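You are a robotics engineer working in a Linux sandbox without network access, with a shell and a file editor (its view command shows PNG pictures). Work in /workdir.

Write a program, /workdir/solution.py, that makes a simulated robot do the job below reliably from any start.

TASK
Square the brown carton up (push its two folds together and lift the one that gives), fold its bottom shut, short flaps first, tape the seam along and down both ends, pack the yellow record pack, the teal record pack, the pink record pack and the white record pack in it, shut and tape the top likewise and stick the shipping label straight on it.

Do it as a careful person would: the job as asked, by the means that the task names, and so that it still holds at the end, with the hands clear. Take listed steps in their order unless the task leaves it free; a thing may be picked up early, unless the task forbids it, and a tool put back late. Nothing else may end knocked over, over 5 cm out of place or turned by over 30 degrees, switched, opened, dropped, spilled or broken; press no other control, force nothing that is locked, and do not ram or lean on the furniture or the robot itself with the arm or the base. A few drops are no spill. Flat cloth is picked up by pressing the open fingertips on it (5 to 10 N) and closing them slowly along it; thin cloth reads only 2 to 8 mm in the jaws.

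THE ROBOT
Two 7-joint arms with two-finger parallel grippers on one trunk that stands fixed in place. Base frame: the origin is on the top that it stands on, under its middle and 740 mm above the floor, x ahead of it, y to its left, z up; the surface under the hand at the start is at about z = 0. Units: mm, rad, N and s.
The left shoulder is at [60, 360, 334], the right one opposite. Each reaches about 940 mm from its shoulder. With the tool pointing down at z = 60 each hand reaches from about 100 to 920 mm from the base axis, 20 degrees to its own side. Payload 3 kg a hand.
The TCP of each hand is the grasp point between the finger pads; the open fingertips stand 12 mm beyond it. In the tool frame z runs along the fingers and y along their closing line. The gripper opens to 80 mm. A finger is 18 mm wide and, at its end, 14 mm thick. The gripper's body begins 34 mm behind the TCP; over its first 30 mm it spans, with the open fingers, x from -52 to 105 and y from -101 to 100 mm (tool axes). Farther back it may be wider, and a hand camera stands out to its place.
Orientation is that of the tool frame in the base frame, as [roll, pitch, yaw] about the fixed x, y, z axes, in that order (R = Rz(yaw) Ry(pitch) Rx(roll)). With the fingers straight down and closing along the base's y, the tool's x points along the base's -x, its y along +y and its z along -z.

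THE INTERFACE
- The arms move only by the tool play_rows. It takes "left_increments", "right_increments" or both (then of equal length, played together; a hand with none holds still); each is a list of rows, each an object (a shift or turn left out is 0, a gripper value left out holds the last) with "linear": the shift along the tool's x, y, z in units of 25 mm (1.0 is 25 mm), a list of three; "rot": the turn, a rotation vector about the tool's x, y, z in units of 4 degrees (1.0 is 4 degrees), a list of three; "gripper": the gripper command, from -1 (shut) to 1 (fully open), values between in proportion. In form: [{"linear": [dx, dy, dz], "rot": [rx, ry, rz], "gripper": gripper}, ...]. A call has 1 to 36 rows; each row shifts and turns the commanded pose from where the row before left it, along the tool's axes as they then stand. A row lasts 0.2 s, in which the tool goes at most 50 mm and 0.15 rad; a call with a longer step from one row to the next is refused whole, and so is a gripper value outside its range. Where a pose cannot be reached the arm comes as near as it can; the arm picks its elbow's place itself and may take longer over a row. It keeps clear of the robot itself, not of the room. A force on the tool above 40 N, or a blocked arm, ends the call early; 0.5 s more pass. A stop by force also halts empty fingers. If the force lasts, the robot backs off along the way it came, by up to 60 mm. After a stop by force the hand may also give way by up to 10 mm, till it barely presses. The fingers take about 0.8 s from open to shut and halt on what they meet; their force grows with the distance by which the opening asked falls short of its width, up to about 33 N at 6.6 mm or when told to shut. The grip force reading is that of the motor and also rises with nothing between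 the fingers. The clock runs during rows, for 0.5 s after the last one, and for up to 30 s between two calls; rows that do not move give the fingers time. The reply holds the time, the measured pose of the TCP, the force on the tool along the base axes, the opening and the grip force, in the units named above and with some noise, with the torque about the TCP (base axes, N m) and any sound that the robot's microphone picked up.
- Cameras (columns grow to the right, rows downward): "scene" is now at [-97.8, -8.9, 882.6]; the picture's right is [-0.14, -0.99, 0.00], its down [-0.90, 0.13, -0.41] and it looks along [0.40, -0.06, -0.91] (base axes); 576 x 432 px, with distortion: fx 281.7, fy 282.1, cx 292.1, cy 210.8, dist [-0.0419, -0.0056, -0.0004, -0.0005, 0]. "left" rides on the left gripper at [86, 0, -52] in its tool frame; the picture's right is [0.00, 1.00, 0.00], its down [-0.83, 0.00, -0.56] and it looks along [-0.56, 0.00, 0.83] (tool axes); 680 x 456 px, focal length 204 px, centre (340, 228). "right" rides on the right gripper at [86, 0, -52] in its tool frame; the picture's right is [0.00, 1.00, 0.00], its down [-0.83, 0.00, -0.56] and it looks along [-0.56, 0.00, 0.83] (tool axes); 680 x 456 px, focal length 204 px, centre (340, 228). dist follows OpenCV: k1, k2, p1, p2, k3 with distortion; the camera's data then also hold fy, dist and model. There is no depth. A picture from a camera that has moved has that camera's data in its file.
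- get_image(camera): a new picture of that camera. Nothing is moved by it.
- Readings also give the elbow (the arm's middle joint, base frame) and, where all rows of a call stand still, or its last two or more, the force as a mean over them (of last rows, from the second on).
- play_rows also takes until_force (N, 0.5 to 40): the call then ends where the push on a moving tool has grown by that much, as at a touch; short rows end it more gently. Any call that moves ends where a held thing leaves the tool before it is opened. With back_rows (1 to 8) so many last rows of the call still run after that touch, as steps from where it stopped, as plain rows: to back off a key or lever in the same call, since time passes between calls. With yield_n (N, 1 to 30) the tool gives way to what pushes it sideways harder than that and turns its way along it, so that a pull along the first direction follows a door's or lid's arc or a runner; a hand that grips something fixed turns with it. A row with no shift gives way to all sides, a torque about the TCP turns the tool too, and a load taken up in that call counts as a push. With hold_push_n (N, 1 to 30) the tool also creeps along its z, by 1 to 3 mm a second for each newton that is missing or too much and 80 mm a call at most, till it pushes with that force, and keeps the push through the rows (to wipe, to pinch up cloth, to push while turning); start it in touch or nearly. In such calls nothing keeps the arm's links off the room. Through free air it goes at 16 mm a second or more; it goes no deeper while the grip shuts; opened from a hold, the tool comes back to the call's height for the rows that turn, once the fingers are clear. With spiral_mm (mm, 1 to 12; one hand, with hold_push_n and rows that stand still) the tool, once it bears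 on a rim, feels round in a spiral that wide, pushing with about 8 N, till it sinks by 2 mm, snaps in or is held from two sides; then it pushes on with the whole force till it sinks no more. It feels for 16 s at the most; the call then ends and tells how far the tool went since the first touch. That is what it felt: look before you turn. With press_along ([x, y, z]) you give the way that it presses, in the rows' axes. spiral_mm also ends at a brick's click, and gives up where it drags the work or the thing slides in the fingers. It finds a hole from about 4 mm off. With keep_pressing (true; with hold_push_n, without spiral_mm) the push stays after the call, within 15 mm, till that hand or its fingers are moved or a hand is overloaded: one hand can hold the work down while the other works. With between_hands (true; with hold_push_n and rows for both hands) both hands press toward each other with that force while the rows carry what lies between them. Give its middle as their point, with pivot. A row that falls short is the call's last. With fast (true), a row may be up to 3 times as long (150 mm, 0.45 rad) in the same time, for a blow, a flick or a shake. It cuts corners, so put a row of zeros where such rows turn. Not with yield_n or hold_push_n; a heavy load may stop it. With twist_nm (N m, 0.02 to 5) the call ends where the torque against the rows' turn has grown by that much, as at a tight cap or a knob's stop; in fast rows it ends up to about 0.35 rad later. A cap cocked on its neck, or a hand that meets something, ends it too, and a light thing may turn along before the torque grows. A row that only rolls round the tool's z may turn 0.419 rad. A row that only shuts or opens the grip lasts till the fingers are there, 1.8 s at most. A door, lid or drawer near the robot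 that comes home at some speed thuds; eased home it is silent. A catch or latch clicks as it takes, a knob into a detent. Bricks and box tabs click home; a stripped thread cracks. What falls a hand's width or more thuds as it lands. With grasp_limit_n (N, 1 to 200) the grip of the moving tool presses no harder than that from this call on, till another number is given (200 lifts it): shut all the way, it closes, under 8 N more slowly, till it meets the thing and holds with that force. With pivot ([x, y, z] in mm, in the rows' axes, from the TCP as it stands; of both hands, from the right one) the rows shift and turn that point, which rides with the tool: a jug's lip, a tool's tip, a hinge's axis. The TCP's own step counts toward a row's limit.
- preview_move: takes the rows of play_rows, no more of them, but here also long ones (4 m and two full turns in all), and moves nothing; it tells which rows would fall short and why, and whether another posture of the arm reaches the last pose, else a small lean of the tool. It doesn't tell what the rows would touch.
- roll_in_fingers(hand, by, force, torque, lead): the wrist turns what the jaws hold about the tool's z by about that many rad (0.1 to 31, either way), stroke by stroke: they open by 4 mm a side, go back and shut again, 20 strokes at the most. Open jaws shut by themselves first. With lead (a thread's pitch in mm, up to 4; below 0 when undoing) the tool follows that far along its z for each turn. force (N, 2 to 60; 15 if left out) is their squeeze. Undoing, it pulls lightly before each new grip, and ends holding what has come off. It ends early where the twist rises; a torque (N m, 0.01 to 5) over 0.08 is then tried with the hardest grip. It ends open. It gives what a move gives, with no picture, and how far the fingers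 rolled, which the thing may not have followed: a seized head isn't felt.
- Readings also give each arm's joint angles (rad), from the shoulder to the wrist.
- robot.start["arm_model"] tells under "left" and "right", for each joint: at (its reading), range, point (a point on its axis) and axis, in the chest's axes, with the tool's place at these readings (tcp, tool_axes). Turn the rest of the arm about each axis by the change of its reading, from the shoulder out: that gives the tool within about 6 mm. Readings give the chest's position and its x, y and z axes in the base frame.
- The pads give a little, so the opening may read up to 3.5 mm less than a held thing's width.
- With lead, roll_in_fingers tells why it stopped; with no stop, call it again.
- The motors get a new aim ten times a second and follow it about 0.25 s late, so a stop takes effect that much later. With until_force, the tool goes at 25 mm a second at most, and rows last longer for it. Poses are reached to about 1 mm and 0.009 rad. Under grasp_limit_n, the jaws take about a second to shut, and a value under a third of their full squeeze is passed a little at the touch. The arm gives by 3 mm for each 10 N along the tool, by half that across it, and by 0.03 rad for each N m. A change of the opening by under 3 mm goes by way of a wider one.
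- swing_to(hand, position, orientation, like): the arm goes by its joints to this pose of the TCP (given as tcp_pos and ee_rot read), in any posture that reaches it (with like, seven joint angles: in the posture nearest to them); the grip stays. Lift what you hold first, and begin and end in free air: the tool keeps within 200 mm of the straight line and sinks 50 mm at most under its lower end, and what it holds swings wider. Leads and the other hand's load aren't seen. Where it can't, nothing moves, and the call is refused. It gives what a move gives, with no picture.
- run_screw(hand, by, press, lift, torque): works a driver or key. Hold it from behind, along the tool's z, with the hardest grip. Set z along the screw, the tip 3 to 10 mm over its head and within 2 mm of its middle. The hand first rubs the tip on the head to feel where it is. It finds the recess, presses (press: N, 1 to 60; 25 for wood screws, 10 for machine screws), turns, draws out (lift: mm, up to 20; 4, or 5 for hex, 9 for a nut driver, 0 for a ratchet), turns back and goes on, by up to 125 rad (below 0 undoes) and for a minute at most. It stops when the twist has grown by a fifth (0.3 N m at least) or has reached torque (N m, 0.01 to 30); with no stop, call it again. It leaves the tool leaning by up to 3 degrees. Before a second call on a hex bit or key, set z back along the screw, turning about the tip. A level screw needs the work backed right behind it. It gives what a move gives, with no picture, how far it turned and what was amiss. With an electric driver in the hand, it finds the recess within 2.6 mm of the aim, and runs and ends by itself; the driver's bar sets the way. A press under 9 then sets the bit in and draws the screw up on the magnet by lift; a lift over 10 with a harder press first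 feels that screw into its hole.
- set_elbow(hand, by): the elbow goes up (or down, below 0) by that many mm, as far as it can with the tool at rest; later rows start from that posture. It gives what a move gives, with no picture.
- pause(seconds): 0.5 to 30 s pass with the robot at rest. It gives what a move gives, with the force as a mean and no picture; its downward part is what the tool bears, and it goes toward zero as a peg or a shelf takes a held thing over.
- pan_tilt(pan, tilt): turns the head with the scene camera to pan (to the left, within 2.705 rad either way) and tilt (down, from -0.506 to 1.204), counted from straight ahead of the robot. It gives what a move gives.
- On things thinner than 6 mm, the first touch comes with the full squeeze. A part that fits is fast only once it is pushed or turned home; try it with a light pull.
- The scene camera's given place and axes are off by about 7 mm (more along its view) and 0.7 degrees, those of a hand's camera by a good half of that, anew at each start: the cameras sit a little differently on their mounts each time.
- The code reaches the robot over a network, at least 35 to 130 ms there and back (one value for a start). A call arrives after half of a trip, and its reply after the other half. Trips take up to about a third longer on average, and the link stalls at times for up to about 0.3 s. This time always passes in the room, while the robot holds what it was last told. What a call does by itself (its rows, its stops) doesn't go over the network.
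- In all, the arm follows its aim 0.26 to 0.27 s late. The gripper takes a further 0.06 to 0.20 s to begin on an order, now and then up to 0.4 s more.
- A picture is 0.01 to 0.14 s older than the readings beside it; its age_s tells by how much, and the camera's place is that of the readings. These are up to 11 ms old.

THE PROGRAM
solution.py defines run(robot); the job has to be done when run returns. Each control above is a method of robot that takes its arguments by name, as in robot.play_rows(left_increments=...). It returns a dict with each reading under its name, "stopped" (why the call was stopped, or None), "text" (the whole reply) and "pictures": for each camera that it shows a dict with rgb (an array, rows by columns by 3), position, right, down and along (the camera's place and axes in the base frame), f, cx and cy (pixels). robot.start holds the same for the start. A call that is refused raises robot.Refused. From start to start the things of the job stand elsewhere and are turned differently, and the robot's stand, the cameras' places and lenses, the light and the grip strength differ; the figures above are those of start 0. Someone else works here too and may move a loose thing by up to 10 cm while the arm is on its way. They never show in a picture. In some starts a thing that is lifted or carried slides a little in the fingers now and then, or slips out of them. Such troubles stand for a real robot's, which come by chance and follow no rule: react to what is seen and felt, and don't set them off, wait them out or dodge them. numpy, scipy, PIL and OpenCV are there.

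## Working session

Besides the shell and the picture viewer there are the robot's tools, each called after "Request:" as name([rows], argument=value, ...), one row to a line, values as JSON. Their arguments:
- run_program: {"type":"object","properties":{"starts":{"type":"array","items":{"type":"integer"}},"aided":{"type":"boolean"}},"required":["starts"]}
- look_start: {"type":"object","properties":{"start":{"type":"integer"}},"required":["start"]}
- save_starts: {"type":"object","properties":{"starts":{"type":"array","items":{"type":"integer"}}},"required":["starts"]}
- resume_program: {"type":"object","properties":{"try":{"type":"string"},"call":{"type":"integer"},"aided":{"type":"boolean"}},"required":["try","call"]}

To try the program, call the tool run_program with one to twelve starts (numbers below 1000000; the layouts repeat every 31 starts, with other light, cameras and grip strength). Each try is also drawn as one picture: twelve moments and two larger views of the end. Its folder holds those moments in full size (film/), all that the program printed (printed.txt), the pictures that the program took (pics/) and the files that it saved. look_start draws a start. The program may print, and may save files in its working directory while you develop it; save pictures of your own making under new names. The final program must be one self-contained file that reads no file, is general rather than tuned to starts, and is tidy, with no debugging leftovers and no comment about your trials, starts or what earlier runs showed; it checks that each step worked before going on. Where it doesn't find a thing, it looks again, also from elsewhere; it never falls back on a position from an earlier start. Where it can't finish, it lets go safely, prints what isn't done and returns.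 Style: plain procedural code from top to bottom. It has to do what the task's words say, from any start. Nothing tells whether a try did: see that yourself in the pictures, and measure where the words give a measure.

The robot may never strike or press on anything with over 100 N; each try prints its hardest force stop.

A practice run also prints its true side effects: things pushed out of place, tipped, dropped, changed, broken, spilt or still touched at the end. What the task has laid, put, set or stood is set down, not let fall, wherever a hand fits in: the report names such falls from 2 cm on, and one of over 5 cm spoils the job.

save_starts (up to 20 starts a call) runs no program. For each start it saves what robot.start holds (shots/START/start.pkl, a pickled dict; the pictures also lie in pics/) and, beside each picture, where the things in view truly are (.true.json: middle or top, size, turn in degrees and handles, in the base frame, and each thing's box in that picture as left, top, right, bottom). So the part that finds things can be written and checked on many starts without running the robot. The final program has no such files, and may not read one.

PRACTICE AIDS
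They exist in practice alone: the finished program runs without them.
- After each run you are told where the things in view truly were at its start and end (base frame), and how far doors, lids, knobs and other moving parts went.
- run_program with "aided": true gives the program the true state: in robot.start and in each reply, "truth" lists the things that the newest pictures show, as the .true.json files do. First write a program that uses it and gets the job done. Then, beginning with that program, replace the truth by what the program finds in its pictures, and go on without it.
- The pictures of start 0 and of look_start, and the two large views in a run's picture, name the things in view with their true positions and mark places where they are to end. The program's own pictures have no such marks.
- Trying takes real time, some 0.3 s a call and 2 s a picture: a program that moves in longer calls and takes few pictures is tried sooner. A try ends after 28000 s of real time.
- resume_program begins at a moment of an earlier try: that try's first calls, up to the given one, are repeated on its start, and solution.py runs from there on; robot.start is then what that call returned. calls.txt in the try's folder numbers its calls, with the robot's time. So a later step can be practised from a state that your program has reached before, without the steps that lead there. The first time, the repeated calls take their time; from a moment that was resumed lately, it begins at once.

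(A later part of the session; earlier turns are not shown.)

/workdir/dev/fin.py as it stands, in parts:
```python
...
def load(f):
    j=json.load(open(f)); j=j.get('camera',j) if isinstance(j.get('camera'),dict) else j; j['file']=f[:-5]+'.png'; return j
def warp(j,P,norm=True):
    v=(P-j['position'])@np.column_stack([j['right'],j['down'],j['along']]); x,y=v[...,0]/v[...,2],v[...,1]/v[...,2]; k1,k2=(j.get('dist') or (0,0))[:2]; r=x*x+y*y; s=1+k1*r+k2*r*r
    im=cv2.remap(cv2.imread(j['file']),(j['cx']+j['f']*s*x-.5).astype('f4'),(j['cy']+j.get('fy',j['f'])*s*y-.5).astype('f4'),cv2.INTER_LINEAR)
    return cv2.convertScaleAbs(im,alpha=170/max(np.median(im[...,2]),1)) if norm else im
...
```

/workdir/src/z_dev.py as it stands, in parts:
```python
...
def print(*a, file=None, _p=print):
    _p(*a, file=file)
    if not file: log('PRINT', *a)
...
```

Request:
run_program(starts=[334,335,341,342,343,344,345,346,347,348,349,350], aided=false)

```text
start 334: the program ran to its end; ended at 1244 s after 631 calls; force stops 0; side effects: none; picture: runs/101_start334/film.png
truly, at the start (base frame, mm): yellow record pack middle [95.0, 145.0, 92.0], turned -50.0 degrees; brown carton inside top [117.0, -90.0, 94.0], turned -90.0 degrees; teal record pack middle [234.0, 130.0, 92.0], turned -86.0 degrees; pink record pack middle [317.0, 129.0, 92.0], turned -96.0 degrees; white record pack middle [404.0, 152.0, 92.0], turned -100.0 degrees; shipping label middle [330.0, -435.0, 75.0], turned -88.0 degrees; leaflet middle [540.0, -180.0, 133.0], turned -90.0 degrees; label feeder middle [356.0, -435.0, 38.0], turned -88.0 degrees; brown carton back top flap middle [363.0, -270.0, 12.0], turned to 0.0 degrees (shut 90.0, open 0.0); brown carton left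 top flap middle [359.0, -75.0, 9.0], turned to 0.0 degrees (shut 90.0, open 0.0); brown carton front top flap middle [363.0, -90.0, 2.0], turned to 0.0 degrees (shut 90.0, open 0.0)
truly, at the end (base frame, mm): brown carton middle [408.0, 67.0, 105.0], turned -86.0 degrees; shipping label middle [364.0, 66.0, 210.0], turned 4.0 degrees; guide pillar middle [129.0, -1100.0, 53.0], turned 90.0 degrees; guide pillar middle [129.0, -1160.0, 53.0], turned 90.0 degrees; centre pin middle [129.0, -1220.0, 42.0], turned 90.0 degrees; setting board middle [104.0, -1200.0, 17.0], turned -90.0 degrees
truly, parts that move: brown carton back top flap turns from 90 (shut) to 0 (open) degrees: 0 at the start, -128.6 to 90.2 on the way, 89.6 at the end; brown carton left top flap turns from 90 (shut) to 0 (open) degrees: 0 at the start, 0 to 90.5 on the way, 89.7 at the end; brown carton front top flap turns from 90 (shut) to 0 (open) degrees: 0 at the start, -128.1 to 90.3 on the way, 90 at the end; brown carton back wall turns from 90 (shut) to 0 (open) degrees: 178 at the start, 46 to 178 on the way, 90.2 at the end; brown carton left wall turns from 90 (shut) to 0 (open) degrees: 2 at the start, 2 to 134 on the way, 89.8 at the end; brown carton left bottom flap turns from 90 (shut) to 0 (open) degrees: 0 at the start, 0 to 94.2 on the way, 89.7 at the end; brown carton back bottom flap turns from 90 (shut) to 0 (open) degrees: 0 at the start, 0 to 90 on the way, 89.9 at the end; brown carton front bottom flap turns from 90 (shut) to 0 (open) degrees: 0 at the start, 0 to 90 on the way, 90 at the end
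Trouble in laying the tape gun ready: it slipped out of the fingers

start 335: the program ran to its end; ended at 1712 s after 851 calls; force stops 1, the hardest at 40 N; side effects: none; picture: runs/101_start335/film.png
truly, at the start (base frame, mm): yellow record pack middle [139.0, 155.0, 92.0], turned -88.0 degrees; brown carton inside top [117.0, -90.0, 94.0], turned -90.0 degrees; teal record pack middle [219.0, 159.0, 92.0], turned -91.0 degrees; pink record pack middle [299.0, 155.0, 92.0], turned -90.0 degrees; white record pack middle [379.0, 159.0, 92.0], turned -92.0 degrees; shipping label middle [324.0, -470.0, 75.0], turned -90.0 degrees; leaflet middle [540.0, -180.0, 133.0], turned -90.0 degrees; brown carton back top flap middle [363.0, -270.0, 12.0], turned to 0.0 degrees (shut 90.0, open 0.0); label feeder middle [350.0, -470.0, 38.0], turned -90.0 degrees; brown carton front top flap middle [363.0, -90.0, 2.0], turned to 0.0 degrees (shut 90.0, open 0.0); brown carton left top flap middle [359.0, -75.0, 9.0], turned to 0.0 degrees (shut 90.0, open 0.0); brown carton back wall middle [214.0, -270.0, 12.0], turned to 178.0 degrees (shut 90.0, open 0.0)
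truly, at the end (base frame, mm): brown carton middle [411.0, 61.0, 105.0], turned -89.0 degrees; shipping label middle [366.0, 64.0, 210.0], turned 1.0 degrees; guide pillar middle [129.0, -1100.0, 53.0], turned 90.0 degrees; guide pillar middle [129.0, -1160.0, 53.0], turned 90.0 degrees; red tape gun middle [156.0, -598.0, 29.0], turned -2.0 degrees; centre pin middle [129.0, -1220.0, 42.0], turned 90.0 degrees; setting board middle [104.0, -1200.0, 17.0], turned -90.0 degrees
truly, parts that move: brown carton back top flap turns from 90 (shut) to 0 (open) degrees: 0 at the start, -129.1 to 90.3 on the way, 89.7 at the end; brown carton front top flap turns from 90 (shut) to 0 (open) degrees: 0 at the start, -128.6 to 90.3 on the way, 90 at the end; brown carton left top flap turns from 90 (shut) to 0 (open) degrees: 0 at the start, 0 to 90.5 on the way, 89.7 at the end; brown carton back wall turns from 90 (shut) to 0 (open) degrees: 178 at the start, 45.9 to 178 on the way, 90.2 at the end; brown carton left wall turns from 90 (shut) to 0 (open) degrees: 2 at the start, 2 to 134.1 on the way, 89.8 at the end; brown carton left bottom flap turns from 90 (shut) to 0 (open) degrees: 0 at the start, 0 to 92.6 on the way, 89.7 at the end; brown carton back bottom flap turns from 90 (shut) to 0 (open) degrees: 0 at the start, -1.4 to 90.2 on the way, 89.9 at the end; brown carton front bottom flap turns from 90 (shut) to 0 (open) degrees: 0 at the start, -1.5 to 90 on the way, 90 at the end
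Trouble in shutting and taping the bottom: the roller does not bear on the carton
Trouble in putting the tape gun back: it slipped out of the fingers

start 341: the program ran to its end; ended at 1280 s after 625 calls; force stops 0; side effects: none; picture: runs/101_start341/film.png
truly, at the start (base frame, mm): brown carton middle [207.0, -112.0, 2.0], turned -96.0 degrees; yellow record pack middle [127.0, 137.0, 92.0], turned -82.0 degrees; brown carton inside top [111.0, -103.0, 94.0], turned -96.0 degrees; teal record pack middle [216.0, 191.0, 92.0], turned -76.0 degrees; pink record pack middle [288.0, 166.0, 92.0], turned -88.0 degrees; white record pack middle [364.0, 191.0, 92.0], turned -76.0 degrees; shipping label middle [386.0, -483.0, 75.0], turned -113.0 degrees; leaflet middle [526.0, -152.0, 133.0], turned -89.0 degrees; brown carton back top flap middle [338.0, -305.0, 12.0], turned to 0.0 degrees (shut 90.0, open 0.0); brown carton left top flap middle [353.0, -111.0, 9.0], turned to 0.0 degrees (shut 90.0, open 0.0); brown carton front top flap middle [355.0, -126.0, 2.0], turned to 0.0 degrees (shut 90.0, open 0.0); label feeder middle [410.0, -493.0, 38.0], turned -113.0 degrees; brown carton back wall middle [190.0, -291.0, 12.0], turned to 178.0 degrees (shut 90.0, open 0.0); brown carton left wall middle [209.0, -97.0, 9.0], turned to 2.0 degrees (shut 90.0, open 0.0)
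truly, at the end (base frame, mm): brown carton middle [411.0, 71.0, 105.0], turned -86.0 degrees; shipping label middle [368.0, 68.0, 210.0], turned 3.0 degrees; guide pillar middle [129.0, -1100.0, 53.0], turned 90.0 degrees; guide pillar middle [129.0, -1160.0, 53.0], turned 90.0 degrees; centre pin middle [129.0, -1220.0, 42.0], turned 90.0 degrees; setting board middle [104.0, -1200.0, 17.0], turned -90.0 degrees; red tape gun middle [155.0, -579.0, 29.0], turned 10.0 degrees
truly, parts that move: brown carton back top flap turns from 90 (shut) to 0 (open) degrees: 0 at the start, -128.3 to 90.2 on the way, 89.7 at the end; brown carton left top flap turns from 90 (shut) to 0 (open) degrees: 0 at the start, 0 to 90.3 on the way, 89.7 at the end; brown carton front top flap turns from 90 (shut) to 0 (open) degrees: 0 at the start, -129.2 to 90.3 on the way, 90 at the end; brown carton back wall turns from 90 (shut) to 0 (open) degrees: 178 at the start, 46.1 to 178 on the way, 90.2 at the end; brown carton left wall turns from 90 (shut) to 0 (open) degrees: 2 at the start, 2 to 133.9 on the way, 89.8 at the end; brown carton left bottom flap turns from 90 (shut) to 0 (open) degrees: 0 at the start, 0 to 93.7 on the way, 89.7 at the end; brown carton front bottom flap turns from 90 (shut) to 0 (open) degrees: 0 at the start, 0 to 90 on the way, 89.9 at the end; brown carton right top flap turns from 90 (shut) to 0 (open) degrees: -0 at the start, -0 to 91.1 on the way, 89.7 at the end

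start 342: the program ran to its end; ended at 1315 s after 644 calls; force stops 0; side effects: none; picture: runs/101_start342/film.png
truly, at the start (base frame, mm): yellow record pack middle [120.0, 104.0, 92.0], turned -96.0 degrees; brown carton inside top [91.0, -180.0, 94.0], turned -76.0 degrees; teal record pack middle [202.0, 82.0, 92.0], turned -103.0 degrees; pink record pack middle [310.0, 154.0, 92.0], turned -82.0 degrees; white record pack middle [430.0, 108.0, 92.0], turned -99.0 degrees; shipping label middle [374.0, -548.0, 75.0], turned -119.0 degrees; leaflet middle [538.0, -239.0, 133.0], turned -87.0 degrees; brown carton left top flap middle [323.0, -108.0, 9.0], turned to 0.0 degrees (shut 90.0, open 0.0); brown carton front top flap middle [330.0, -122.0, 2.0], turned to 0.0 degrees (shut 90.0, open 0.0); label feeder middle [397.0, -561.0, 38.0], turned -119.0 degrees; brown carton back top flap middle [373.0, -297.0, 12.0], turned to 0.0 degrees (shut 90.0, open 0.0)
truly, at the end (base frame, mm): brown carton middle [411.0, 70.0, 105.0], turned -85.0 degrees; shipping label middle [367.0, 68.0, 210.0], turned 5.0 degrees; guide pillar middle [129.0, -1150.0, 53.0], turned 90.0 degrees; red tape gun middle [140.0, -625.0, 29.0], turned -3.0 degrees; guide pillar middle [129.0, -1210.0, 53.0], turned 90.0 degrees
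truly, parts that move: brown carton left top flap turns from 90 (shut) to 0 (open) degrees: 0 at the start, 0 to 90.9 on the way, 89.7 at the end; brown carton front top flap turns from 90 (shut) to 0 (open) degrees: 0 at the start, -128.7 to 90.3 on the way, 90 at the end; brown carton back top flap turns from 90 (shut) to 0 (open) degrees: 0 at the start, -129.3 to 90.3 on the way, 89.6 at the end; brown carton left wall turns from 90 (shut) to 0 (open) degrees: 2 at the start, 2 to 133.8 on the way, 89.8 at the end; brown carton back wall turns from 90 (shut) to 0 (open) degrees: 178 at the start, 46.2 to 178 on the way, 90.2 at the end; brown carton left bottom flap turns from 90 (shut) to 0 (open) degrees: 0 at the start, 0 to 92.9 on the way, 89.7 at the end; brown carton front bottom flap turns from 90 (shut) to 0 (open) degrees: 0 at the start, 0 to 90.2 on the way, 89.9 at the end; brown carton back bottom flap turns from 90 (shut) to 0 (open) degrees: 0 at the start, 0 to 90.1 on the way, 89.9 at the end

start 343: the program ran to its end; ended at 1278 s after 636 calls; force stops 0; side effects: none; picture: runs/101_start343/film.png
truly, at the start (base frame, mm): yellow record pack middle [118.0, 156.0, 92.0], turned -60.0 degrees; brown carton inside top [80.0, -106.0, 94.0], turned -82.0 degrees; teal record pack middle [240.0, 177.0, 92.0], turned -84.0 degrees; pink record pack middle [308.0, 175.0, 92.0], turned -94.0 degrees; white record pack middle [413.0, 176.0, 92.0], turned -111.0 degrees; shipping label middle [289.0, -445.0, 75.0], turned -95.0 degrees; leaflet middle [532.0, -158.0, 133.0], turned -95.0 degrees; brown carton back top flap middle [349.0, -249.0, 12.0], turned to 0.0 degrees (shut 90.0, open 0.0); brown carton left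 top flap middle [318.0, -57.0, 9.0], turned to 0.0 degrees (shut 90.0, open 0.0); brown carton front top flap middle [324.0, -71.0, 2.0], turned to 0.0 degrees (shut 90.0, open 0.0)
truly, at the end (base frame, mm): brown carton middle [408.0, 62.0, 105.0], turned -87.0 degrees; shipping label middle [363.0, 60.0, 210.0], turned 0.0 degrees; guide pillar middle [129.0, -1100.0, 53.0], turned 90.0 degrees; guide pillar middle [129.0, -1160.0, 53.0], turned 90.0 degrees; centre pin middle [129.0, -1220.0, 42.0], turned 90.0 degrees; setting board middle [104.0, -1200.0, 17.0], turned -90.0 degrees; red tape gun middle [221.0, -616.0, 29.0], turned 6.0 degrees
truly, parts that move: brown carton back top flap turns from 90 (shut) to 0 (open) degrees: 0 at the start, -126.2 to 90.3 on the way, 89.6 at the end; brown carton left top flap turns from 90 (shut) to 0 (open) degrees: 0 at the start, 0 to 90.5 on the way, 89.7 at the end; brown carton front top flap turns from 90 (shut) to 0 (open) degrees: 0 at the start, -128.7 to 90.3 on the way, 89.9 at the end; brown carton back wall turns from 90 (shut) to 0 (open) degrees: 178 at the start, 45.9 to 178 on the way, 90.2 at the end; brown carton left wall turns from 90 (shut) to 0 (open) degrees: 2 at the start, 2 to 134.1 on the way, 89.8 at the end; brown carton back bottom flap turns from 90 (shut) to 0 (open) degrees: 0 at the start, 0 to 90.3 on the way, 89.9 at the end; brown carton left bottom flap turns from 90 (shut) to 0 (open) degrees: 0 at the start, 0 to 94 on the way, 89.7 at the end; brown carton right wall turns from 90 (shut) to 0 (open) degrees: 2 at the start, 2 to 134.1 on the way, 89.8 at the end

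start 344: the program ran to its end; ended at 1277 s after 632 calls; force stops 0; side effects: none; picture: runs/101_start344/film.png
truly, at the start (base frame, mm): yellow record pack middle [125.0, 129.0, 92.0], turned -67.0 degrees; brown carton inside top [128.0, -148.0, 94.0], turned -85.0 degrees; teal record pack middle [227.0, 121.0, 92.0], turned -100.0 degrees; pink record pack middle [308.0, 91.0, 92.0], turned -91.0 degrees; white record pack middle [403.0, 140.0, 92.0], turned -98.0 degrees; shipping label middle [295.0, -516.0, 75.0], turned -84.0 degrees; leaflet middle [543.0, -209.0, 133.0], turned -88.0 degrees; brown carton back top flap middle [389.0, -305.0, 12.0], turned to 0.0 degrees (shut 90.0, open 0.0); label feeder middle [321.0, -514.0, 38.0], turned -84.0 degrees; brown carton back wall middle [241.0, -319.0, 12.0], turned to 178.0 degrees (shut 90.0, open 0.0); brown carton front top flap middle [373.0, -126.0, 2.0], turned to 0.0 degrees (shut 90.0, open 0.0); brown carton left top flap middle [368.0, -112.0, 9.0], turned to 0.0 degrees (shut 90.0, open 0.0)
truly, at the end (base frame, mm): brown carton middle [405.0, 60.0, 105.0], turned -88.0 degrees; shipping label middle [363.0, 54.0, 210.0], turned 2.0 degrees; guide pillar middle [129.0, -1150.0, 53.0], turned 90.0 degrees; red tape gun middle [193.0, -690.0, 29.0], turned 14.0 degrees; guide pillar middle [129.0, -1210.0, 53.0], turned 90.0 degrees
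truly, parts that move: brown carton back top flap turns from 90 (shut) to 0 (open) degrees: 0 at the start, -128.8 to 90.3 on the way, 89.6 at the end; brown carton back wall turns from 90 (shut) to 0 (open) degrees: 178 at the start, 45.9 to 178 on the way, 90.2 at the end; brown carton front top flap turns from 90 (shut) to 0 (open) degrees: 0 at the start, -128.2 to 90.3 on the way, 90 at the end; brown carton left top flap turns from 90 (shut) to 0 (open) degrees: 0 at the start, 0 to 91.5 on the way, 89.7 at the end; brown carton left wall turns from 90 (shut) to 0 (open) degrees: 2 at the start, 2 to 134.1 on the way, 89.8 at the end; brown carton left bottom flap turns from 90 (shut) to 0 (open) degrees: 0 at the start, 0 to 93.9 on the way, 89.7 at the end; brown carton front bottom flap turns from 90 (shut) to 0 (open) degrees: 0 at the start, 0 to 90.2 on the way, 90 at the end; brown carton back bottom flap turns from 90 (shut) to 0 (open) degrees: 0 at the start, 0 to 90.2 on the way, 90 at the end

start 345: the program ran to its end; ended at 1225 s after 613 calls; force stops 0; side effects: none; picture: runs/101_start345/film.png
truly, at the start (base frame, mm): yellow record pack middle [137.0, 183.0, 92.0], turned -95.0 degrees; brown carton inside top [103.0, -119.0, 94.0], turned -81.0 degrees; teal record pack middle [203.0, 141.0, 92.0], turned -96.0 degrees; pink record pack middle [292.0, 175.0, 92.0], turned -77.0 degrees; white record pack middle [425.0, 173.0, 92.0], turned -72.0 degrees; shipping label middle [279.0, -447.0, 75.0], turned -104.0 degrees; leaflet middle [546.0, -234.0, 133.0], turned -92.0 degrees; brown carton back top flap middle [375.0, -256.0, 12.0], turned to 0.0 degrees (shut 90.0, open 0.0)
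truly, at the end (base frame, mm): brown carton middle [408.0, 62.0, 105.0], turned -88.0 degrees; shipping label middle [367.0, 56.0, 210.0], turned 3.0 degrees; guide pillar middle [129.0, -1100.0, 53.0], turned 90.0 degrees; guide pillar middle [129.0, -1160.0, 53.0], turned 90.0 degrees; red tape gun middle [217.0, -629.0, 29.0], turned 12.0 degrees; centre pin middle [129.0, -1220.0, 42.0], turned 90.0 degrees; setting board middle [104.0, -1200.0, 17.0], turned -90.0 degrees
truly, parts that move: brown carton back top flap turns from 90 (shut) to 0 (open) degrees: 0 at the start, -128.8 to 90.3 on the way, 89.7 at the end; brown carton back wall turns from 90 (shut) to 0 (open) degrees: 178 at the start, 46.7 to 178 on the way, 90.2 at the end; brown carton left top flap turns from 90 (shut) to 0 (open) degrees: 0 at the start, 0 to 90.5 on the way, 89.7 at the end; brown carton front top flap turns from 90 (shut) to 0 (open) degrees: 0 at the start, -128.6 to 90.3 on the way, 90 at the end; brown carton left wall turns from 90 (shut) to 0 (open) degrees: 2 at the start, 2 to 133.3 on the way, 89.8 at the end; brown carton back bottom flap turns from 90 (shut) to 0 (open) degrees: 0 at the start, -1.4 to 90 on the way, 89.9 at the end; brown carton left bottom flap turns from 90 (shut) to 0 (open) degrees: 0 at the start, 0 to 93.3 on the way, 89.7 at the end; brown carton front bottom flap turns from 90 (shut) to 0 (open) degrees: 0 at the start, -1.3 to 90 on the way, 89.9 at the end

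start 346: the program ran to its end; ended at 1271 s after 632 calls; force stops 0; side effects: none; picture: runs/101_start346/film.png
truly, at the start (base frame, mm): brown carton middle [248.0, -71.0, 2.0], turned -92.0 degrees; yellow record pack middle [101.0, 152.0, 92.0], turned -84.0 degrees; brown carton inside top [151.0, -68.0, 94.0], turned -92.0 degrees; teal record pack middle [188.0, 162.0, 92.0], turned -96.0 degrees; pink record pack middle [303.0, 173.0, 92.0], turned -77.0 degrees; white record pack middle [400.0, 133.0, 92.0], turned -96.0 degrees; shipping label middle [262.0, -451.0, 75.0], turned -102.0 degrees; leaflet middle [543.0, -207.0, 133.0], turned -92.0 degrees; brown carton back top flap middle [390.0, -257.0, 12.0], turned to 0.0 degrees (shut 90.0, open 0.0); brown carton front top flap middle [397.0, -77.0, 2.0], turned to 0.0 degrees (shut 90.0, open 0.0); brown carton left top flap middle [394.0, -62.0, 9.0], turned to 0.0 degrees (shut 90.0, open 0.0); brown carton back wall middle [242.0, -251.0, 12.0], turned to 178.0 degrees (shut 90.0, open 0.0)
truly, at the end (base frame, mm): brown carton middle [409.0, 61.0, 105.0], turned -88.0 degrees; shipping label middle [364.0, 62.0, 210.0], turned 1.0 degrees; guide pillar middle [129.0, -1100.0, 53.0], turned 90.0 degrees; guide pillar middle [129.0, -1160.0, 53.0], turned 90.0 degrees; red tape gun middle [165.0, -618.0, 29.0], turned -6.0 degrees; centre pin middle [129.0, -1220.0, 42.0], turned 90.0 degrees; setting board middle [104.0, -1200.0, 17.0], turned -90.0 degrees
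truly, parts that move: brown carton back top flap turns from 90 (shut) to 0 (open) degrees: 0 at the start, -128 to 90.2 on the way, 89.6 at the end; brown carton front top flap turns from 90 (shut) to 0 (open) degrees: 0 at the start, -129.3 to 90.3 on the way, 90 at the end; brown carton left top flap turns from 90 (shut) to 0 (open) degrees: 0 at the start, 0 to 90.2 on the way, 89.7 at the end; brown carton back wall turns from 90 (shut) to 0 (open) degrees: 178 at the start, 46.4 to 178 on the way, 90.2 at the end; brown carton left wall turns from 90 (shut) to 0 (open) degrees: 2 at the start, 2 to 133.6 on the way, 89.8 at the end; brown carton back bottom flap turns from 90 (shut) to 0 (open) degrees: 0 at the start, 0 to 90 on the way, 89.9 at the end; brown carton left bottom flap turns from 90 (shut) to 0 (open) degrees: 0 at the start, 0 to 94.2 on the way, 89.7 at the end; brown carton right wall turns from 90 (shut) to 0 (open) degrees: 2 at the start, 2 to 133.6 on the way, 89.8 at the end

start 347: the program ran to its end; ended at 1246 s after 613 calls; force stops 0; side effects: none; picture: runs/101_start347/film.png
truly, at the start (base frame, mm): yellow record pack middle [145.0, 133.0, 92.0], turned -105.0 degrees; brown carton inside top [137.0, -134.0, 94.0], turned -85.0 degrees; teal record pack middle [223.0, 159.0, 92.0], turned -92.0 degrees; pink record pack middle [312.0, 145.0, 92.0], turned -79.0 degrees; white record pack middle [398.0, 167.0, 92.0], turned -86.0 degrees; shipping label middle [395.0, -479.0, 75.0], turned -91.0 degrees; leaflet middle [538.0, -122.0, 133.0], turned -89.0 degrees; brown carton back top flap middle [398.0, -291.0, 12.0], turned to -0.0 degrees (shut 90.0, open 0.0); label feeder middle [421.0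, -480.0, 38.0], turned -91.0 degrees; brown carton front top flap middle [382.0, -112.0, 2.0], turned to 0.0 degrees (shut 90.0, open 0.0); brown carton left top flap middle [377.0, -98.0, 9.0], turned to 0.0 degrees (shut 90.0, open 0.0)
truly, at the end (base frame, mm): brown carton middle [412.0, 71.0, 105.0], turned -86.0 degrees; shipping label middle [369.0, 70.0, 210.0], turned 5.0 degrees; guide pillar middle [129.0, -1100.0, 53.0], turned 90.0 degrees; guide pillar middle [129.0, -1160.0, 53.0], turned 90.0 degrees; centre pin middle [129.0, -1220.0, 42.0], turned 90.0 degrees; red tape gun middle [146.0, -583.0, 29.0], turned -19.0 degrees; setting board middle [104.0, -1200.0, 17.0], turned -90.0 degrees
truly, parts that move: brown carton back top flap turns from 90 (shut) to 0 (open) degrees: -0 at the start, -129.1 to 90.3 on the way, 89.7 at the end; brown carton front top flap turns from 90 (shut) to 0 (open) degrees: 0 at the start, -128.2 to 90.3 on the way, 90 at the end; brown carton left top flap turns from 90 (shut) to 0 (open) degrees: 0 at the start, 0 to 90.9 on the way, 89.7 at the end; brown carton back wall turns from 90 (shut) to 0 (open) degrees: 178 at the start, 46.2 to 178 on the way, 90.2 at the end; brown carton left wall turns from 90 (shut) to 0 (open) degrees: 2 at the start, 2 to 133.8 on the way, 89.8 at the end; brown carton left bottom flap turns from 90 (shut) to 0 (open) degrees: 0 at the start, 0 to 94.3 on the way, 89.7 at the end; brown carton front bottom flap turns from 90 (shut) to 0 (open) degrees: 0 at the start, -0.4 to 90 on the way, 89.9 at the end; brown carton back bottom flap turns from 90 (shut) to 0 (open) degrees: 0 at the start, -0.3 to 90.1 on the way, 89.9 at the end

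start 348: the program ran to its end; ended at 1292 s after 643 calls; force stops 0; side effects: none; picture: runs/101_start348/film.png
truly, at the start (base frame, mm): yellow record pack middle [89.0, 155.0, 92.0], turned -88.0 degrees; brown carton inside top [67.0, -90.0, 94.0], turned -90.0 degrees; teal record pack middle [169.0, 159.0, 92.0], turned -91.0 degrees; pink record pack middle [249.0, 155.0, 92.0], turned -89.0 degrees; white record pack middle [329.0, 159.0, 92.0], turned -92.0 degrees; shipping label middle [274.0, -470.0, 75.0], turned -90.0 degrees; leaflet middle [490.0, -180.0, 133.0], turned -90.0 degrees; brown carton back top flap middle [313.0, -270.0, 12.0], turned to 0.0 degrees (shut 90.0, open 0.0); label feeder middle [300.0, -470.0, 38.0], turned -90.0 degrees; brown carton front top flap middle [313.0, -90.0, 2.0], turned to 0.0 degrees (shut 90.0, open 0.0); brown carton left top flap middle [309.0, -75.0, 9.0], turned to 0.0 degrees (shut 90.0, open 0.0)
truly, at the end (base frame, mm): brown carton middle [368.0, 53.0, 105.0], turned -90.0 degrees; shipping label middle [328.0, 54.0, 210.0], turned 1.0 degrees; guide pillar middle [79.0, -1100.0, 53.0], turned 90.0 degrees; guide pillar middle [79.0, -1160.0, 53.0], turned 90.0 degrees; red tape gun middle [108.0, -597.0, 29.0], turned -2.0 degrees; centre pin middle [79.0, -1220.0, 42.0], turned 90.0 degrees; setting board middle [54.0, -1200.0, 17.0], turned -90.0 degrees; nickel stamper middle [249.0, -1210.0, 51.0], turned 90.0 degrees
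truly, parts that move: brown carton back top flap turns from 90 (shut) to 0 (open) degrees: 0 at the start, -129.5 to 90.3 on the way, 89.5 at the end; brown carton front top flap turns from 90 (shut) to 0 (open) degrees: 0 at the start, -127.7 to 90.3 on the way, 89.9 at the end; brown carton left top flap turns from 90 (shut) to 0 (open) degrees: 0 at the start, 0 to 91 on the way, 89.7 at the end; brown carton back wall turns from 90 (shut) to 0 (open) degrees: 178 at the start, 46.4 to 178 on the way, 90.2 at the end; brown carton left wall turns from 90 (shut) to 0 (open) degrees: 2 at the start, 2 to 133.6 on the way, 89.8 at the end; brown carton right wall turns from 90 (shut) to 0 (open) degrees: 2 at the start, 2 to 133.6 on the way, 89.8 at the end; brown carton back bottom flap turns from 90 (shut) to 0 (open) degrees: 0 at the start, -1.3 to 90.1 on the way, 89.9 at the end; brown carton right top flap turns from 90 (shut) to 0 (open) degrees: -0 at the start, -0 to 91 on the way, 89.7 at the end

start 349: the program ran to its end; ended at 1512 s after 742 calls; force stops 0; side effects: none; picture: runs/101_start349/film.png
truly, at the start (base frame, mm): yellow record pack middle [103.0, 124.0, 92.0], turned -67.0 degrees; brown carton inside top [97.0, -119.0, 94.0], turned -96.0 degrees; teal record pack middle [212.0, 146.0, 92.0], turned -100.0 degrees; pink record pack middle [309.0, 164.0, 92.0], turned -80.0 degrees; white record pack middle [419.0, 151.0, 92.0], turned -110.0 degrees; shipping label middle [381.0, -474.0, 75.0], turned -95.0 degrees; leaflet middle [531.0, -171.0, 133.0], turned -92.0 degrees; brown carton back top flap middle [322.0, -325.0, 12.0], turned to 0.0 degrees (shut 90.0, open 0.0); label feeder middle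 [406.0, -476.0, 38.0], turned -95.0 degrees; brown carton left top flap middle [339.0, -131.0, 9.0], turned to 0.0 degrees (shut 90.0, open 0.0); brown carton front top flap middle [341.0, -146.0, 2.0], turned to 0.0 degrees (shut 90.0, open 0.0)
truly, at the end (base frame, mm): brown carton middle [413.0, 64.0, 105.0], turned -87.0 degrees; shipping label middle [372.0, 63.0, 210.0], turned 2.0 degrees; guide pillar middle [129.0, -1100.0, 53.0], turned 90.0 degrees; guide pillar middle [129.0, -1160.0, 53.0], turned 90.0 degrees; centre pin middle [129.0, -1220.0, 42.0], turned 90.0 degrees; setting board middle [104.0, -1200.0, 17.0], turned -90.0 degrees; red tape gun middle [167.0, -592.0, 29.0], turned 7.0 degrees
truly, parts that move: brown carton back top flap turns from 90 (shut) to 0 (open) degrees: 0 at the start, -129.5 to 90.3 on the way, 89.6 at the end; brown carton left top flap turns from 90 (shut) to 0 (open) degrees: 0 at the start, 0 to 91 on the way, 89.7 at the end; brown carton front top flap turns from 90 (shut) to 0 (open) degrees: 0 at the start, -128.1 to 90.3 on the way, 89.9 at the end; brown carton left wall turns from 90 (shut) to 0 (open) degrees: 2 at the start, 2 to 133.1 on the way, 89.8 at the end; brown carton back wall turns from 90 (shut) to 0 (open) degrees: 178 at the start, 46.9 to 178 on the way, 90.2 at the end; brown carton left bottom flap turns from 90 (shut) to 0 (open) degrees: 0 at the start, 0 to 94.1 on the way, 89.7 at the end; brown carton front bottom flap turns from 90 (shut) to 0 (open) degrees: 0 at the start, -1.3 to 90.2 on the way, 89.9 at the end; brown carton right top flap turns from 90 (shut) to 0 (open) degrees: -0 at the start, -0 to 90.7 on the way, 89.7 at the end
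Trouble in shutting and taping the top: it slipped out of the fingers

start 350: the program ran to its end; ended at 1311 s after 650 calls; force stops 0; side effects: none; picture: runs/101_start350/film.png
truly, at the start (base frame, mm): brown carton middle [233.0, -76.0, 2.0], turned -90.0 degrees; yellow record pack middle [113.0, 161.0, 92.0], turned -91.0 degrees; brown carton inside top [136.0, -76.0, 94.0], turned -90.0 degrees; teal record pack middle [204.0, 188.0, 92.0], turned -109.0 degrees; pink record pack middle [300.0, 185.0, 92.0], turned -96.0 degrees; white record pack middle [426.0, 147.0, 92.0], turned -63.0 degrees; shipping label middle [391.0, -501.0, 75.0], turned -75.0 degrees; leaflet middle [540.0, -175.0, 133.0], turned -88.0 degrees; brown carton back top flap middle [383.0, -255.0, 12.0], turned to 0.0 degrees (shut 90.0, open 0.0); brown carton left top flap middle [378.0, -60.0, 9.0], turned to 0.0 degrees (shut 90.0, open 0.0); brown carton front top flap middle [382.0, -75.0, 2.0], turned to 0.0 degrees (shut 90.0, open 0.0); brown carton back wall middle [234.0, -256.0, 12.0], turned to 178.0 degrees (shut 90.0, open 0.0); brown carton left wall middle [233.0, -61.0, 9.0], turned to 2.0 degrees (shut 90.0, open 0.0)
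truly, at the end (base frame, mm): brown carton middle [408.0, 63.0, 105.0], turned -88.0 degrees; shipping label middle [366.0, 63.0, 210.0], turned 2.0 degrees; guide pillar middle [129.0, -1100.0, 53.0], turned 90.0 degrees; guide pillar middle [129.0, -1160.0, 53.0], turned 90.0 degrees; centre pin middle [129.0, -1220.0, 42.0], turned 90.0 degrees; setting board middle [104.0, -1200.0, 17.0], turned -90.0 degrees; red tape gun middle [139.0, -563.0, 29.0], turned -2.0 degrees
truly, parts that move: brown carton back top flap turns from 90 (shut) to 0 (open) degrees: 0 at the start, -128.9 to 90.3 on the way, 89.6 at the end; brown carton left top flap turns from 90 (shut) to 0 (open) degrees: 0 at the start, 0 to 91.2 on the way, 89.7 at the end; brown carton front top flap turns from 90 (shut) to 0 (open) degrees: 0 at the start, -129.5 to 90.3 on the way, 90 at the end; brown carton back wall turns from 90 (shut) to 0 (open) degrees: 178 at the start, 46 to 178 on the way, 90.2 at the end; brown carton left wall turns from 90 (shut) to 0 (open) degrees: 2 at the start, 2 to 134 on the way, 89.8 at the end; brown carton back bottom flap turns from 90 (shut) to 0 (open) degrees: 0 at the start, -1.3 to 90.3 on the way, 90 at the end; brown carton left bottom flap turns from 90 (shut) to 0 (open) degrees: 0 at the start, 0 to 92.3 on the way, 89.7 at the end; brown carton front bottom flap turns from 90 (shut) to 0 (open) degrees: 0 at the start, -1.3 to 90.3 on the way, 90 at the end
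```

```bash
cd /workdir/dev && OMP_NUM_THREADS=1 python3 fin.py '101*'; cmp /workdir/solution.py /workdir/dev/old/solution_101.py && echo same
```

```text
334 54 100% 64 64 100% 62 | 335 62 100% 54 56 100% 54 | 341 54 100% 62 60 100% 64 | 342 68 100% 60 54 100% 60 | 343 58 98% 60 62 99% 60 | 344 60 100% 58 56 100% 60 | 345 52 100% 58 66 100% 58 | 346 62 76% 54 56 26% 56 | 347 56 100% 56 56 100% 56 | 348 58 100% 54 58 100% 58 | 349 54 0% 60 60 0% 60 | 350 62 100% 58 56 100% 58 | same
```

View /workdir/runs/101_start335/film.png

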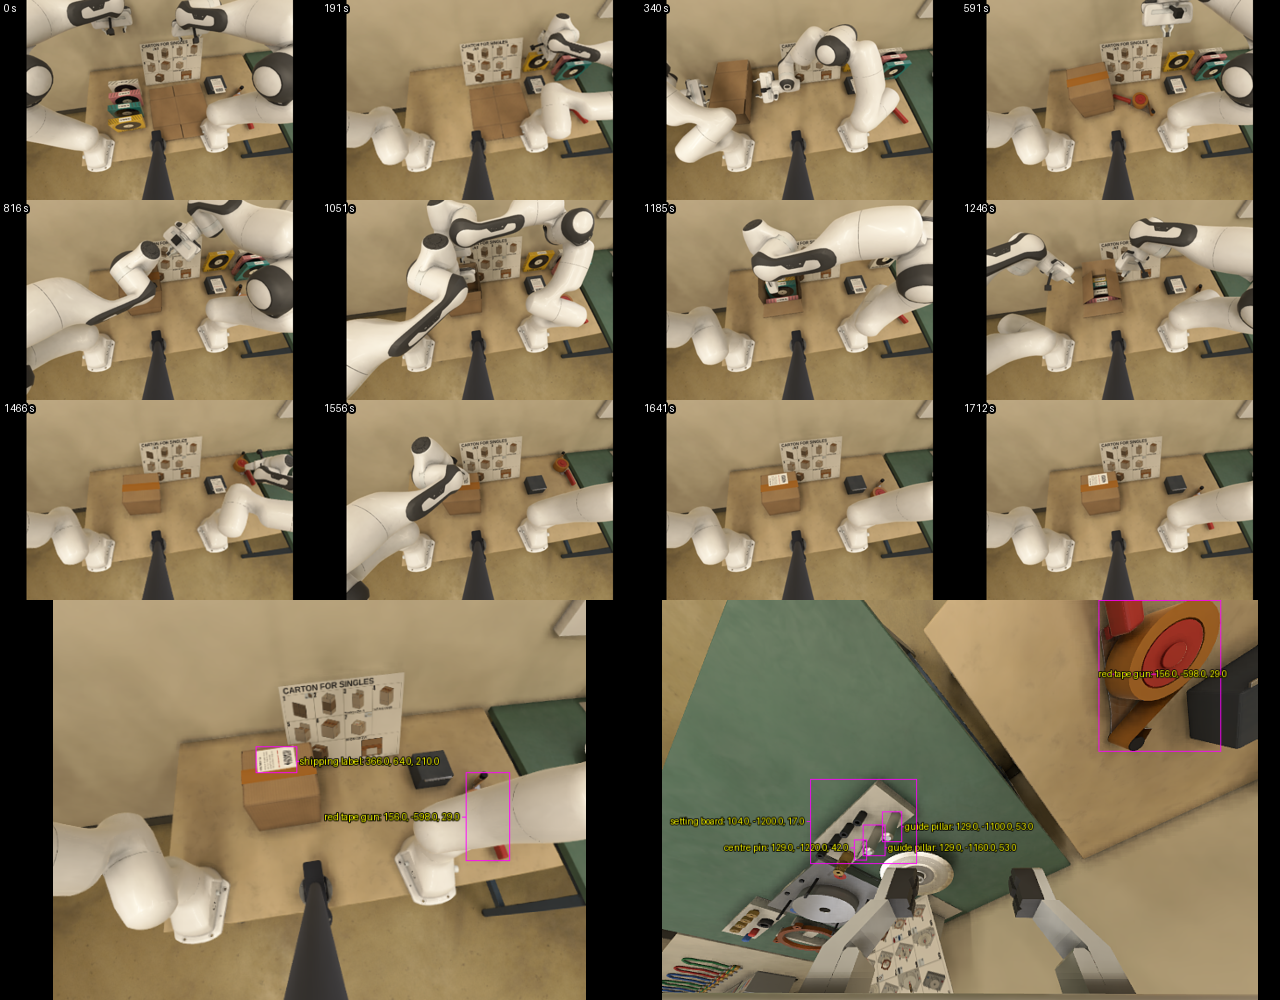

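View /tmp/m.png

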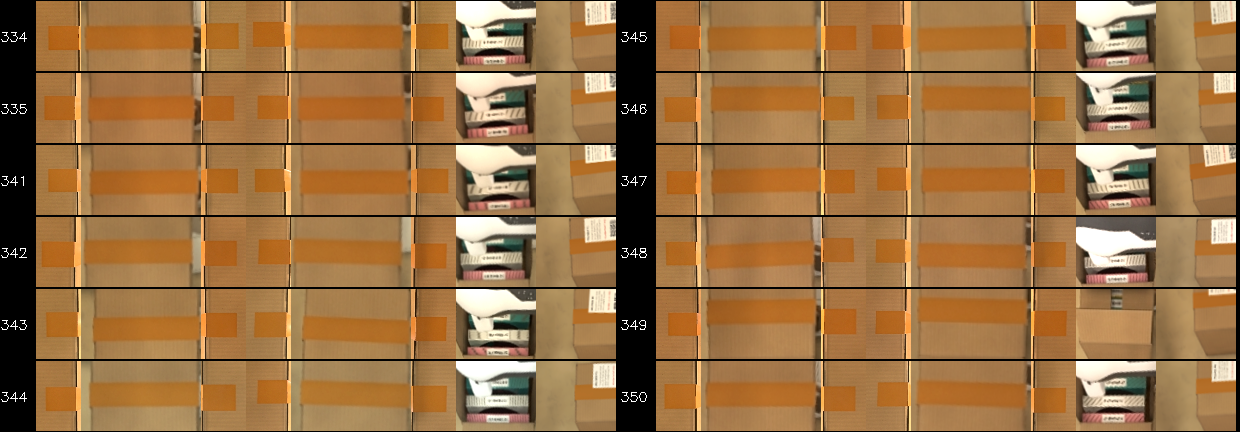

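```bash
cd /workdir; cat dev/fin.py; for s in 334 335 346 349; do echo == $s; cat runs/101_start$s/printed.txt; ls runs/101_start$s; done; cat dev/pv.py
```

```text
"""fin.py PATTERN: checks of a final-build run from its pics alone"""
import sys, glob, json, re, numpy as np, cv2
Z=np.array([0,0,1.])
def load(f):
    j=json.load(open(f)); j=j.get('camera',j) if isinstance(j.get('camera'),dict) else j; j['file']=f[:-5]+'.png'; return j
def warp(j,P,norm=True):
    v=(P-j['position'])@np.column_stack([j['right'],j['down'],j['along']]); x,y=v[...,0]/v[...,2],v[...,1]/v[...,2]; k1,k2=(j.get('dist') or (0,0))[:2]; r=x*x+y*y; s=1+k1*r+k2*r*r
    im=cv2.remap(cv2.imread(j['file']),(j['cx']+j['f']*s*x-.5).astype('f4'),(j['cy']+j.get('fy',j['f'])*s*y-.5).astype('f4'),cv2.INTER_LINEAR)
    return cv2.convertScaleAbs(im,alpha=170/max(np.median(im[...,2]),1)) if norm else im
def red(im): im=np.log(im+8.); return im[...,2]-im[...,1]
rows=[]
for d in sorted(sum((glob.glob('/workdir/runs/'+p) for p in sys.argv[1:]),[]),key=lambda d:(d.split('/')[-1][:3],int(d.split('start')[1]))):
    F=sorted((f for f in glob.glob(d+'/pics/*.json') if 'true' not in f),key=lambda f:int(f.split('/')[-1].split('_')[0])); J=[load(f) for f in F]; cam=[f.split('_')[-1][:-5] for f in F]
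    parts={}; lens={}; top_k=None
    for k in range(len(F)-2):
        if cam[k:k+3]!=['left','right','scene']: continue
        a,b=np.array(J[k]['position']),np.array(J[k+1]['position'])
        if abs(np.linalg.norm(a-b)-500)>15 or abs(a[2]-b[2])>12 or min(abs(a[2]-278),abs(a[2]-367))>12: continue
        top=a[2]<320; rim=(a+b)/2; rim[2]=208 if top else 297; u=(b-a)*(1,1,0); u/=np.linalg.norm(u); far=np.cross(Z,u)
        for side,j in ((-1,J[k]),(1,J[k+1]),(0,J[k+2])):
            A,B=np.meshgrid(np.arange(-120,120,2.) if side==0 else np.arange(10,-80,-2.)[::side],np.arange(70,-70,-2.)); A,B=A[...,None],B[...,None]
            P=rim+B*far+(A*u+2*Z if side==0 else 108*side*u+A*Z); parts[top,side]=warp(j,P)
            r=red(warp(j,P,False)); t=(np.median(r[[29,30,31,39,40,41]],0)-np.median(r[[12,14,56,58]],0))>.08
            lens[top,side]=int(-A[0,t,0].min()) if side and t.any() else '%d%%'%(100*t[10:110].mean())
        if top: top_k,top_pose=k,(rim,u,far)
    extra=[np.zeros((70,80,3),'u1')]*2
    if top_k:
        rim,u,far=top_pose; A,B=np.meshgrid(np.arange(-120,120,3.),np.arange(105,-105,-3.)); P=rim+B[...,None]*far+A[...,None]*u
        packs=[k for k in range(1,top_k) if cam[k-1:k+1]==['right','scene'] and cam[k-2]!='left']
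        if packs: extra[0]=warp(J[packs[-1]],P-18*Z)
        film=sorted(glob.glob(d+'/film/*scene*.png')) or sorted(glob.glob(d+'/film/*.png')); j=dict(J[top_k+2],file=film[-1]); extra[1]=warp(j,P+2*Z)
    print(d.split('start')[1],*[lens.get((t,s),'-') for t in (False,True) for s in (-1,0,1)],end=' | ')
    lab=np.zeros((70,36,3),'u1'); cv2.putText(lab,d.split('start')[1],(0,40),0,.45,(255,255,255))
    rows.append(np.pad(np.hstack([lab]+[parts.get((t,s),np.zeros((70,45 if s else 120,3),'u1')) for t in (False,True) for s in (-1,0,1)]+extra),((1,1),(0,4),(0,0))))
n=(len(rows)+1)//2 if len(rows)>4 else len(rows); rows+=[rows[0]*0]*(-len(rows)%n)
cv2.imwrite('/tmp/m.png',np.hstack([np.vstack(rows[k:k+n]) for k in range(0,len(rows),n)]))
== 334
Trouble in laying the tape gun ready: it slipped out of the fingers
calls.txt
film
film.png
pics
printed.txt
solution.py
== 335
Trouble in shutting and taping the bottom: the roller does not bear on the carton
Trouble in putting the tape gun back: it slipped out of the fingers
calls.txt
film
film.png
pics
printed.txt
solution.py
== 346
calls.txt
film
film.png
pics
printed.txt
solution.py
== 349
Trouble in shutting and taping the top: it slipped out of the fingers
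calls.txt
film
film.png
pics
printed.txt
solution.py
"""pv.py RUN cols scale N... : pictures of a run by number"""
import cv2,numpy as np,sys,glob
run,cols,sc=sys.argv[1],int(sys.argv[2]),float(sys.argv[3])
def im(n):
    f=glob.glob('/workdir/runs/%s/pics/%03d_*.png'%(run,int(n)))[0]; a=np.zeros((400,680,3),'u1'); b=cv2.imread(f)[:400]; a[:b.shape[0],:b.shape[1]]=b
    a=cv2.resize(a,None,fx=sc,fy=sc,interpolation=cv2.INTER_AREA); cv2.putText(a,f.split('/')[-1],(2,12),0,.4,(255,0,0)); return a
I=[im(n) for n in sys.argv[4:]]; I+=[I[0]*0]*(-len(I)%cols)
cv2.imwrite('/tmp/m.png',np.vstack([np.hstack(I[k:k+cols]) for k in range(0,len(I),cols)]))
```

```bash
cd /workdir; cat > /tmp/v.py <<'E'
import sys; sys.argv=['x']
import glob, json, numpy as np, cv2
src=open('/workdir/dev/fin.py').read().split('rows=[]')[0]; exec(src)
out=[]
for s in (346,349,335):
    d='/workdir/runs/101_start%d'%s
    F=sorted((f for f in glob.glob(d+'/pics/*.json') if 'true' not in f),key=lambda f:int(f.split('/')[-1].split('_')[0])); J=[load(f) for f in F]; cam=[f.split('_')[-1][:-5] for f in F]
    row=[]
    for k in range(len(F)-2):
        if cam[k:k+3]!=['left','right','scene']: continue
        a,b=np.array(J[k]['position']),np.array(J[k+1]['position'])
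        if abs(np.linalg.norm(a-b)-500)>15 or abs(a[2]-b[2])>12 or min(abs(a[2]-278),abs(a[2]-367))>12: continue
        top=a[2]<320; rim=(a+b)/2; rim[2]=208 if top else 297; u=(b-a)*(1,1,0); u/=np.linalg.norm(u); far=np.cross(Z,u)
        print(s,F[k],top)
        p=[]
        for side,j in ((-1,J[k]),(0,J[k+2]),(1,J[k+1])):
            A,B=np.meshgrid(np.arange(-140,140,1.) if side==0 else np.arange(20,-90,-1.)[::side],np.arange(140,-140,-1.)); A,B=A[...,None],B[...,None]
            P=rim+B*far+(A*u+2*Z if side==0 else 108*side*u+A*Z); p.append(warp(j,P))
        row.append(np.hstack(p))
    out.append(np.hstack(row[-2:]))
cv2.imwrite('/tmp/m2.png',np.vstack(out))
E
python3 /tmp/v.py; grep -n "" runs/101_start335/calls.txt | awk -F: '{print}' | sed -n 1,3p; grep -n -i "stop\|thud" runs/101_start335/calls.txt | cut -c1-220 | head -50
```

```text
346 /workdir/runs/101_start346/pics/337_left.json False
346 /workdir/runs/101_start346/pics/579_left.json True
349 /workdir/runs/101_start349/pics/332_left.json False
349 /workdir/runs/101_start349/pics/692_left.json True
335 /workdir/runs/101_start335/pics/375_left.json False
335 /workdir/runs/101_start335/pics/532_left.json False
335 /workdir/runs/101_start335/pics/771_left.json True
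1:1 0.1 s get_image
2:2 0.3 s get_image
3:3 0.5 s get_image
```

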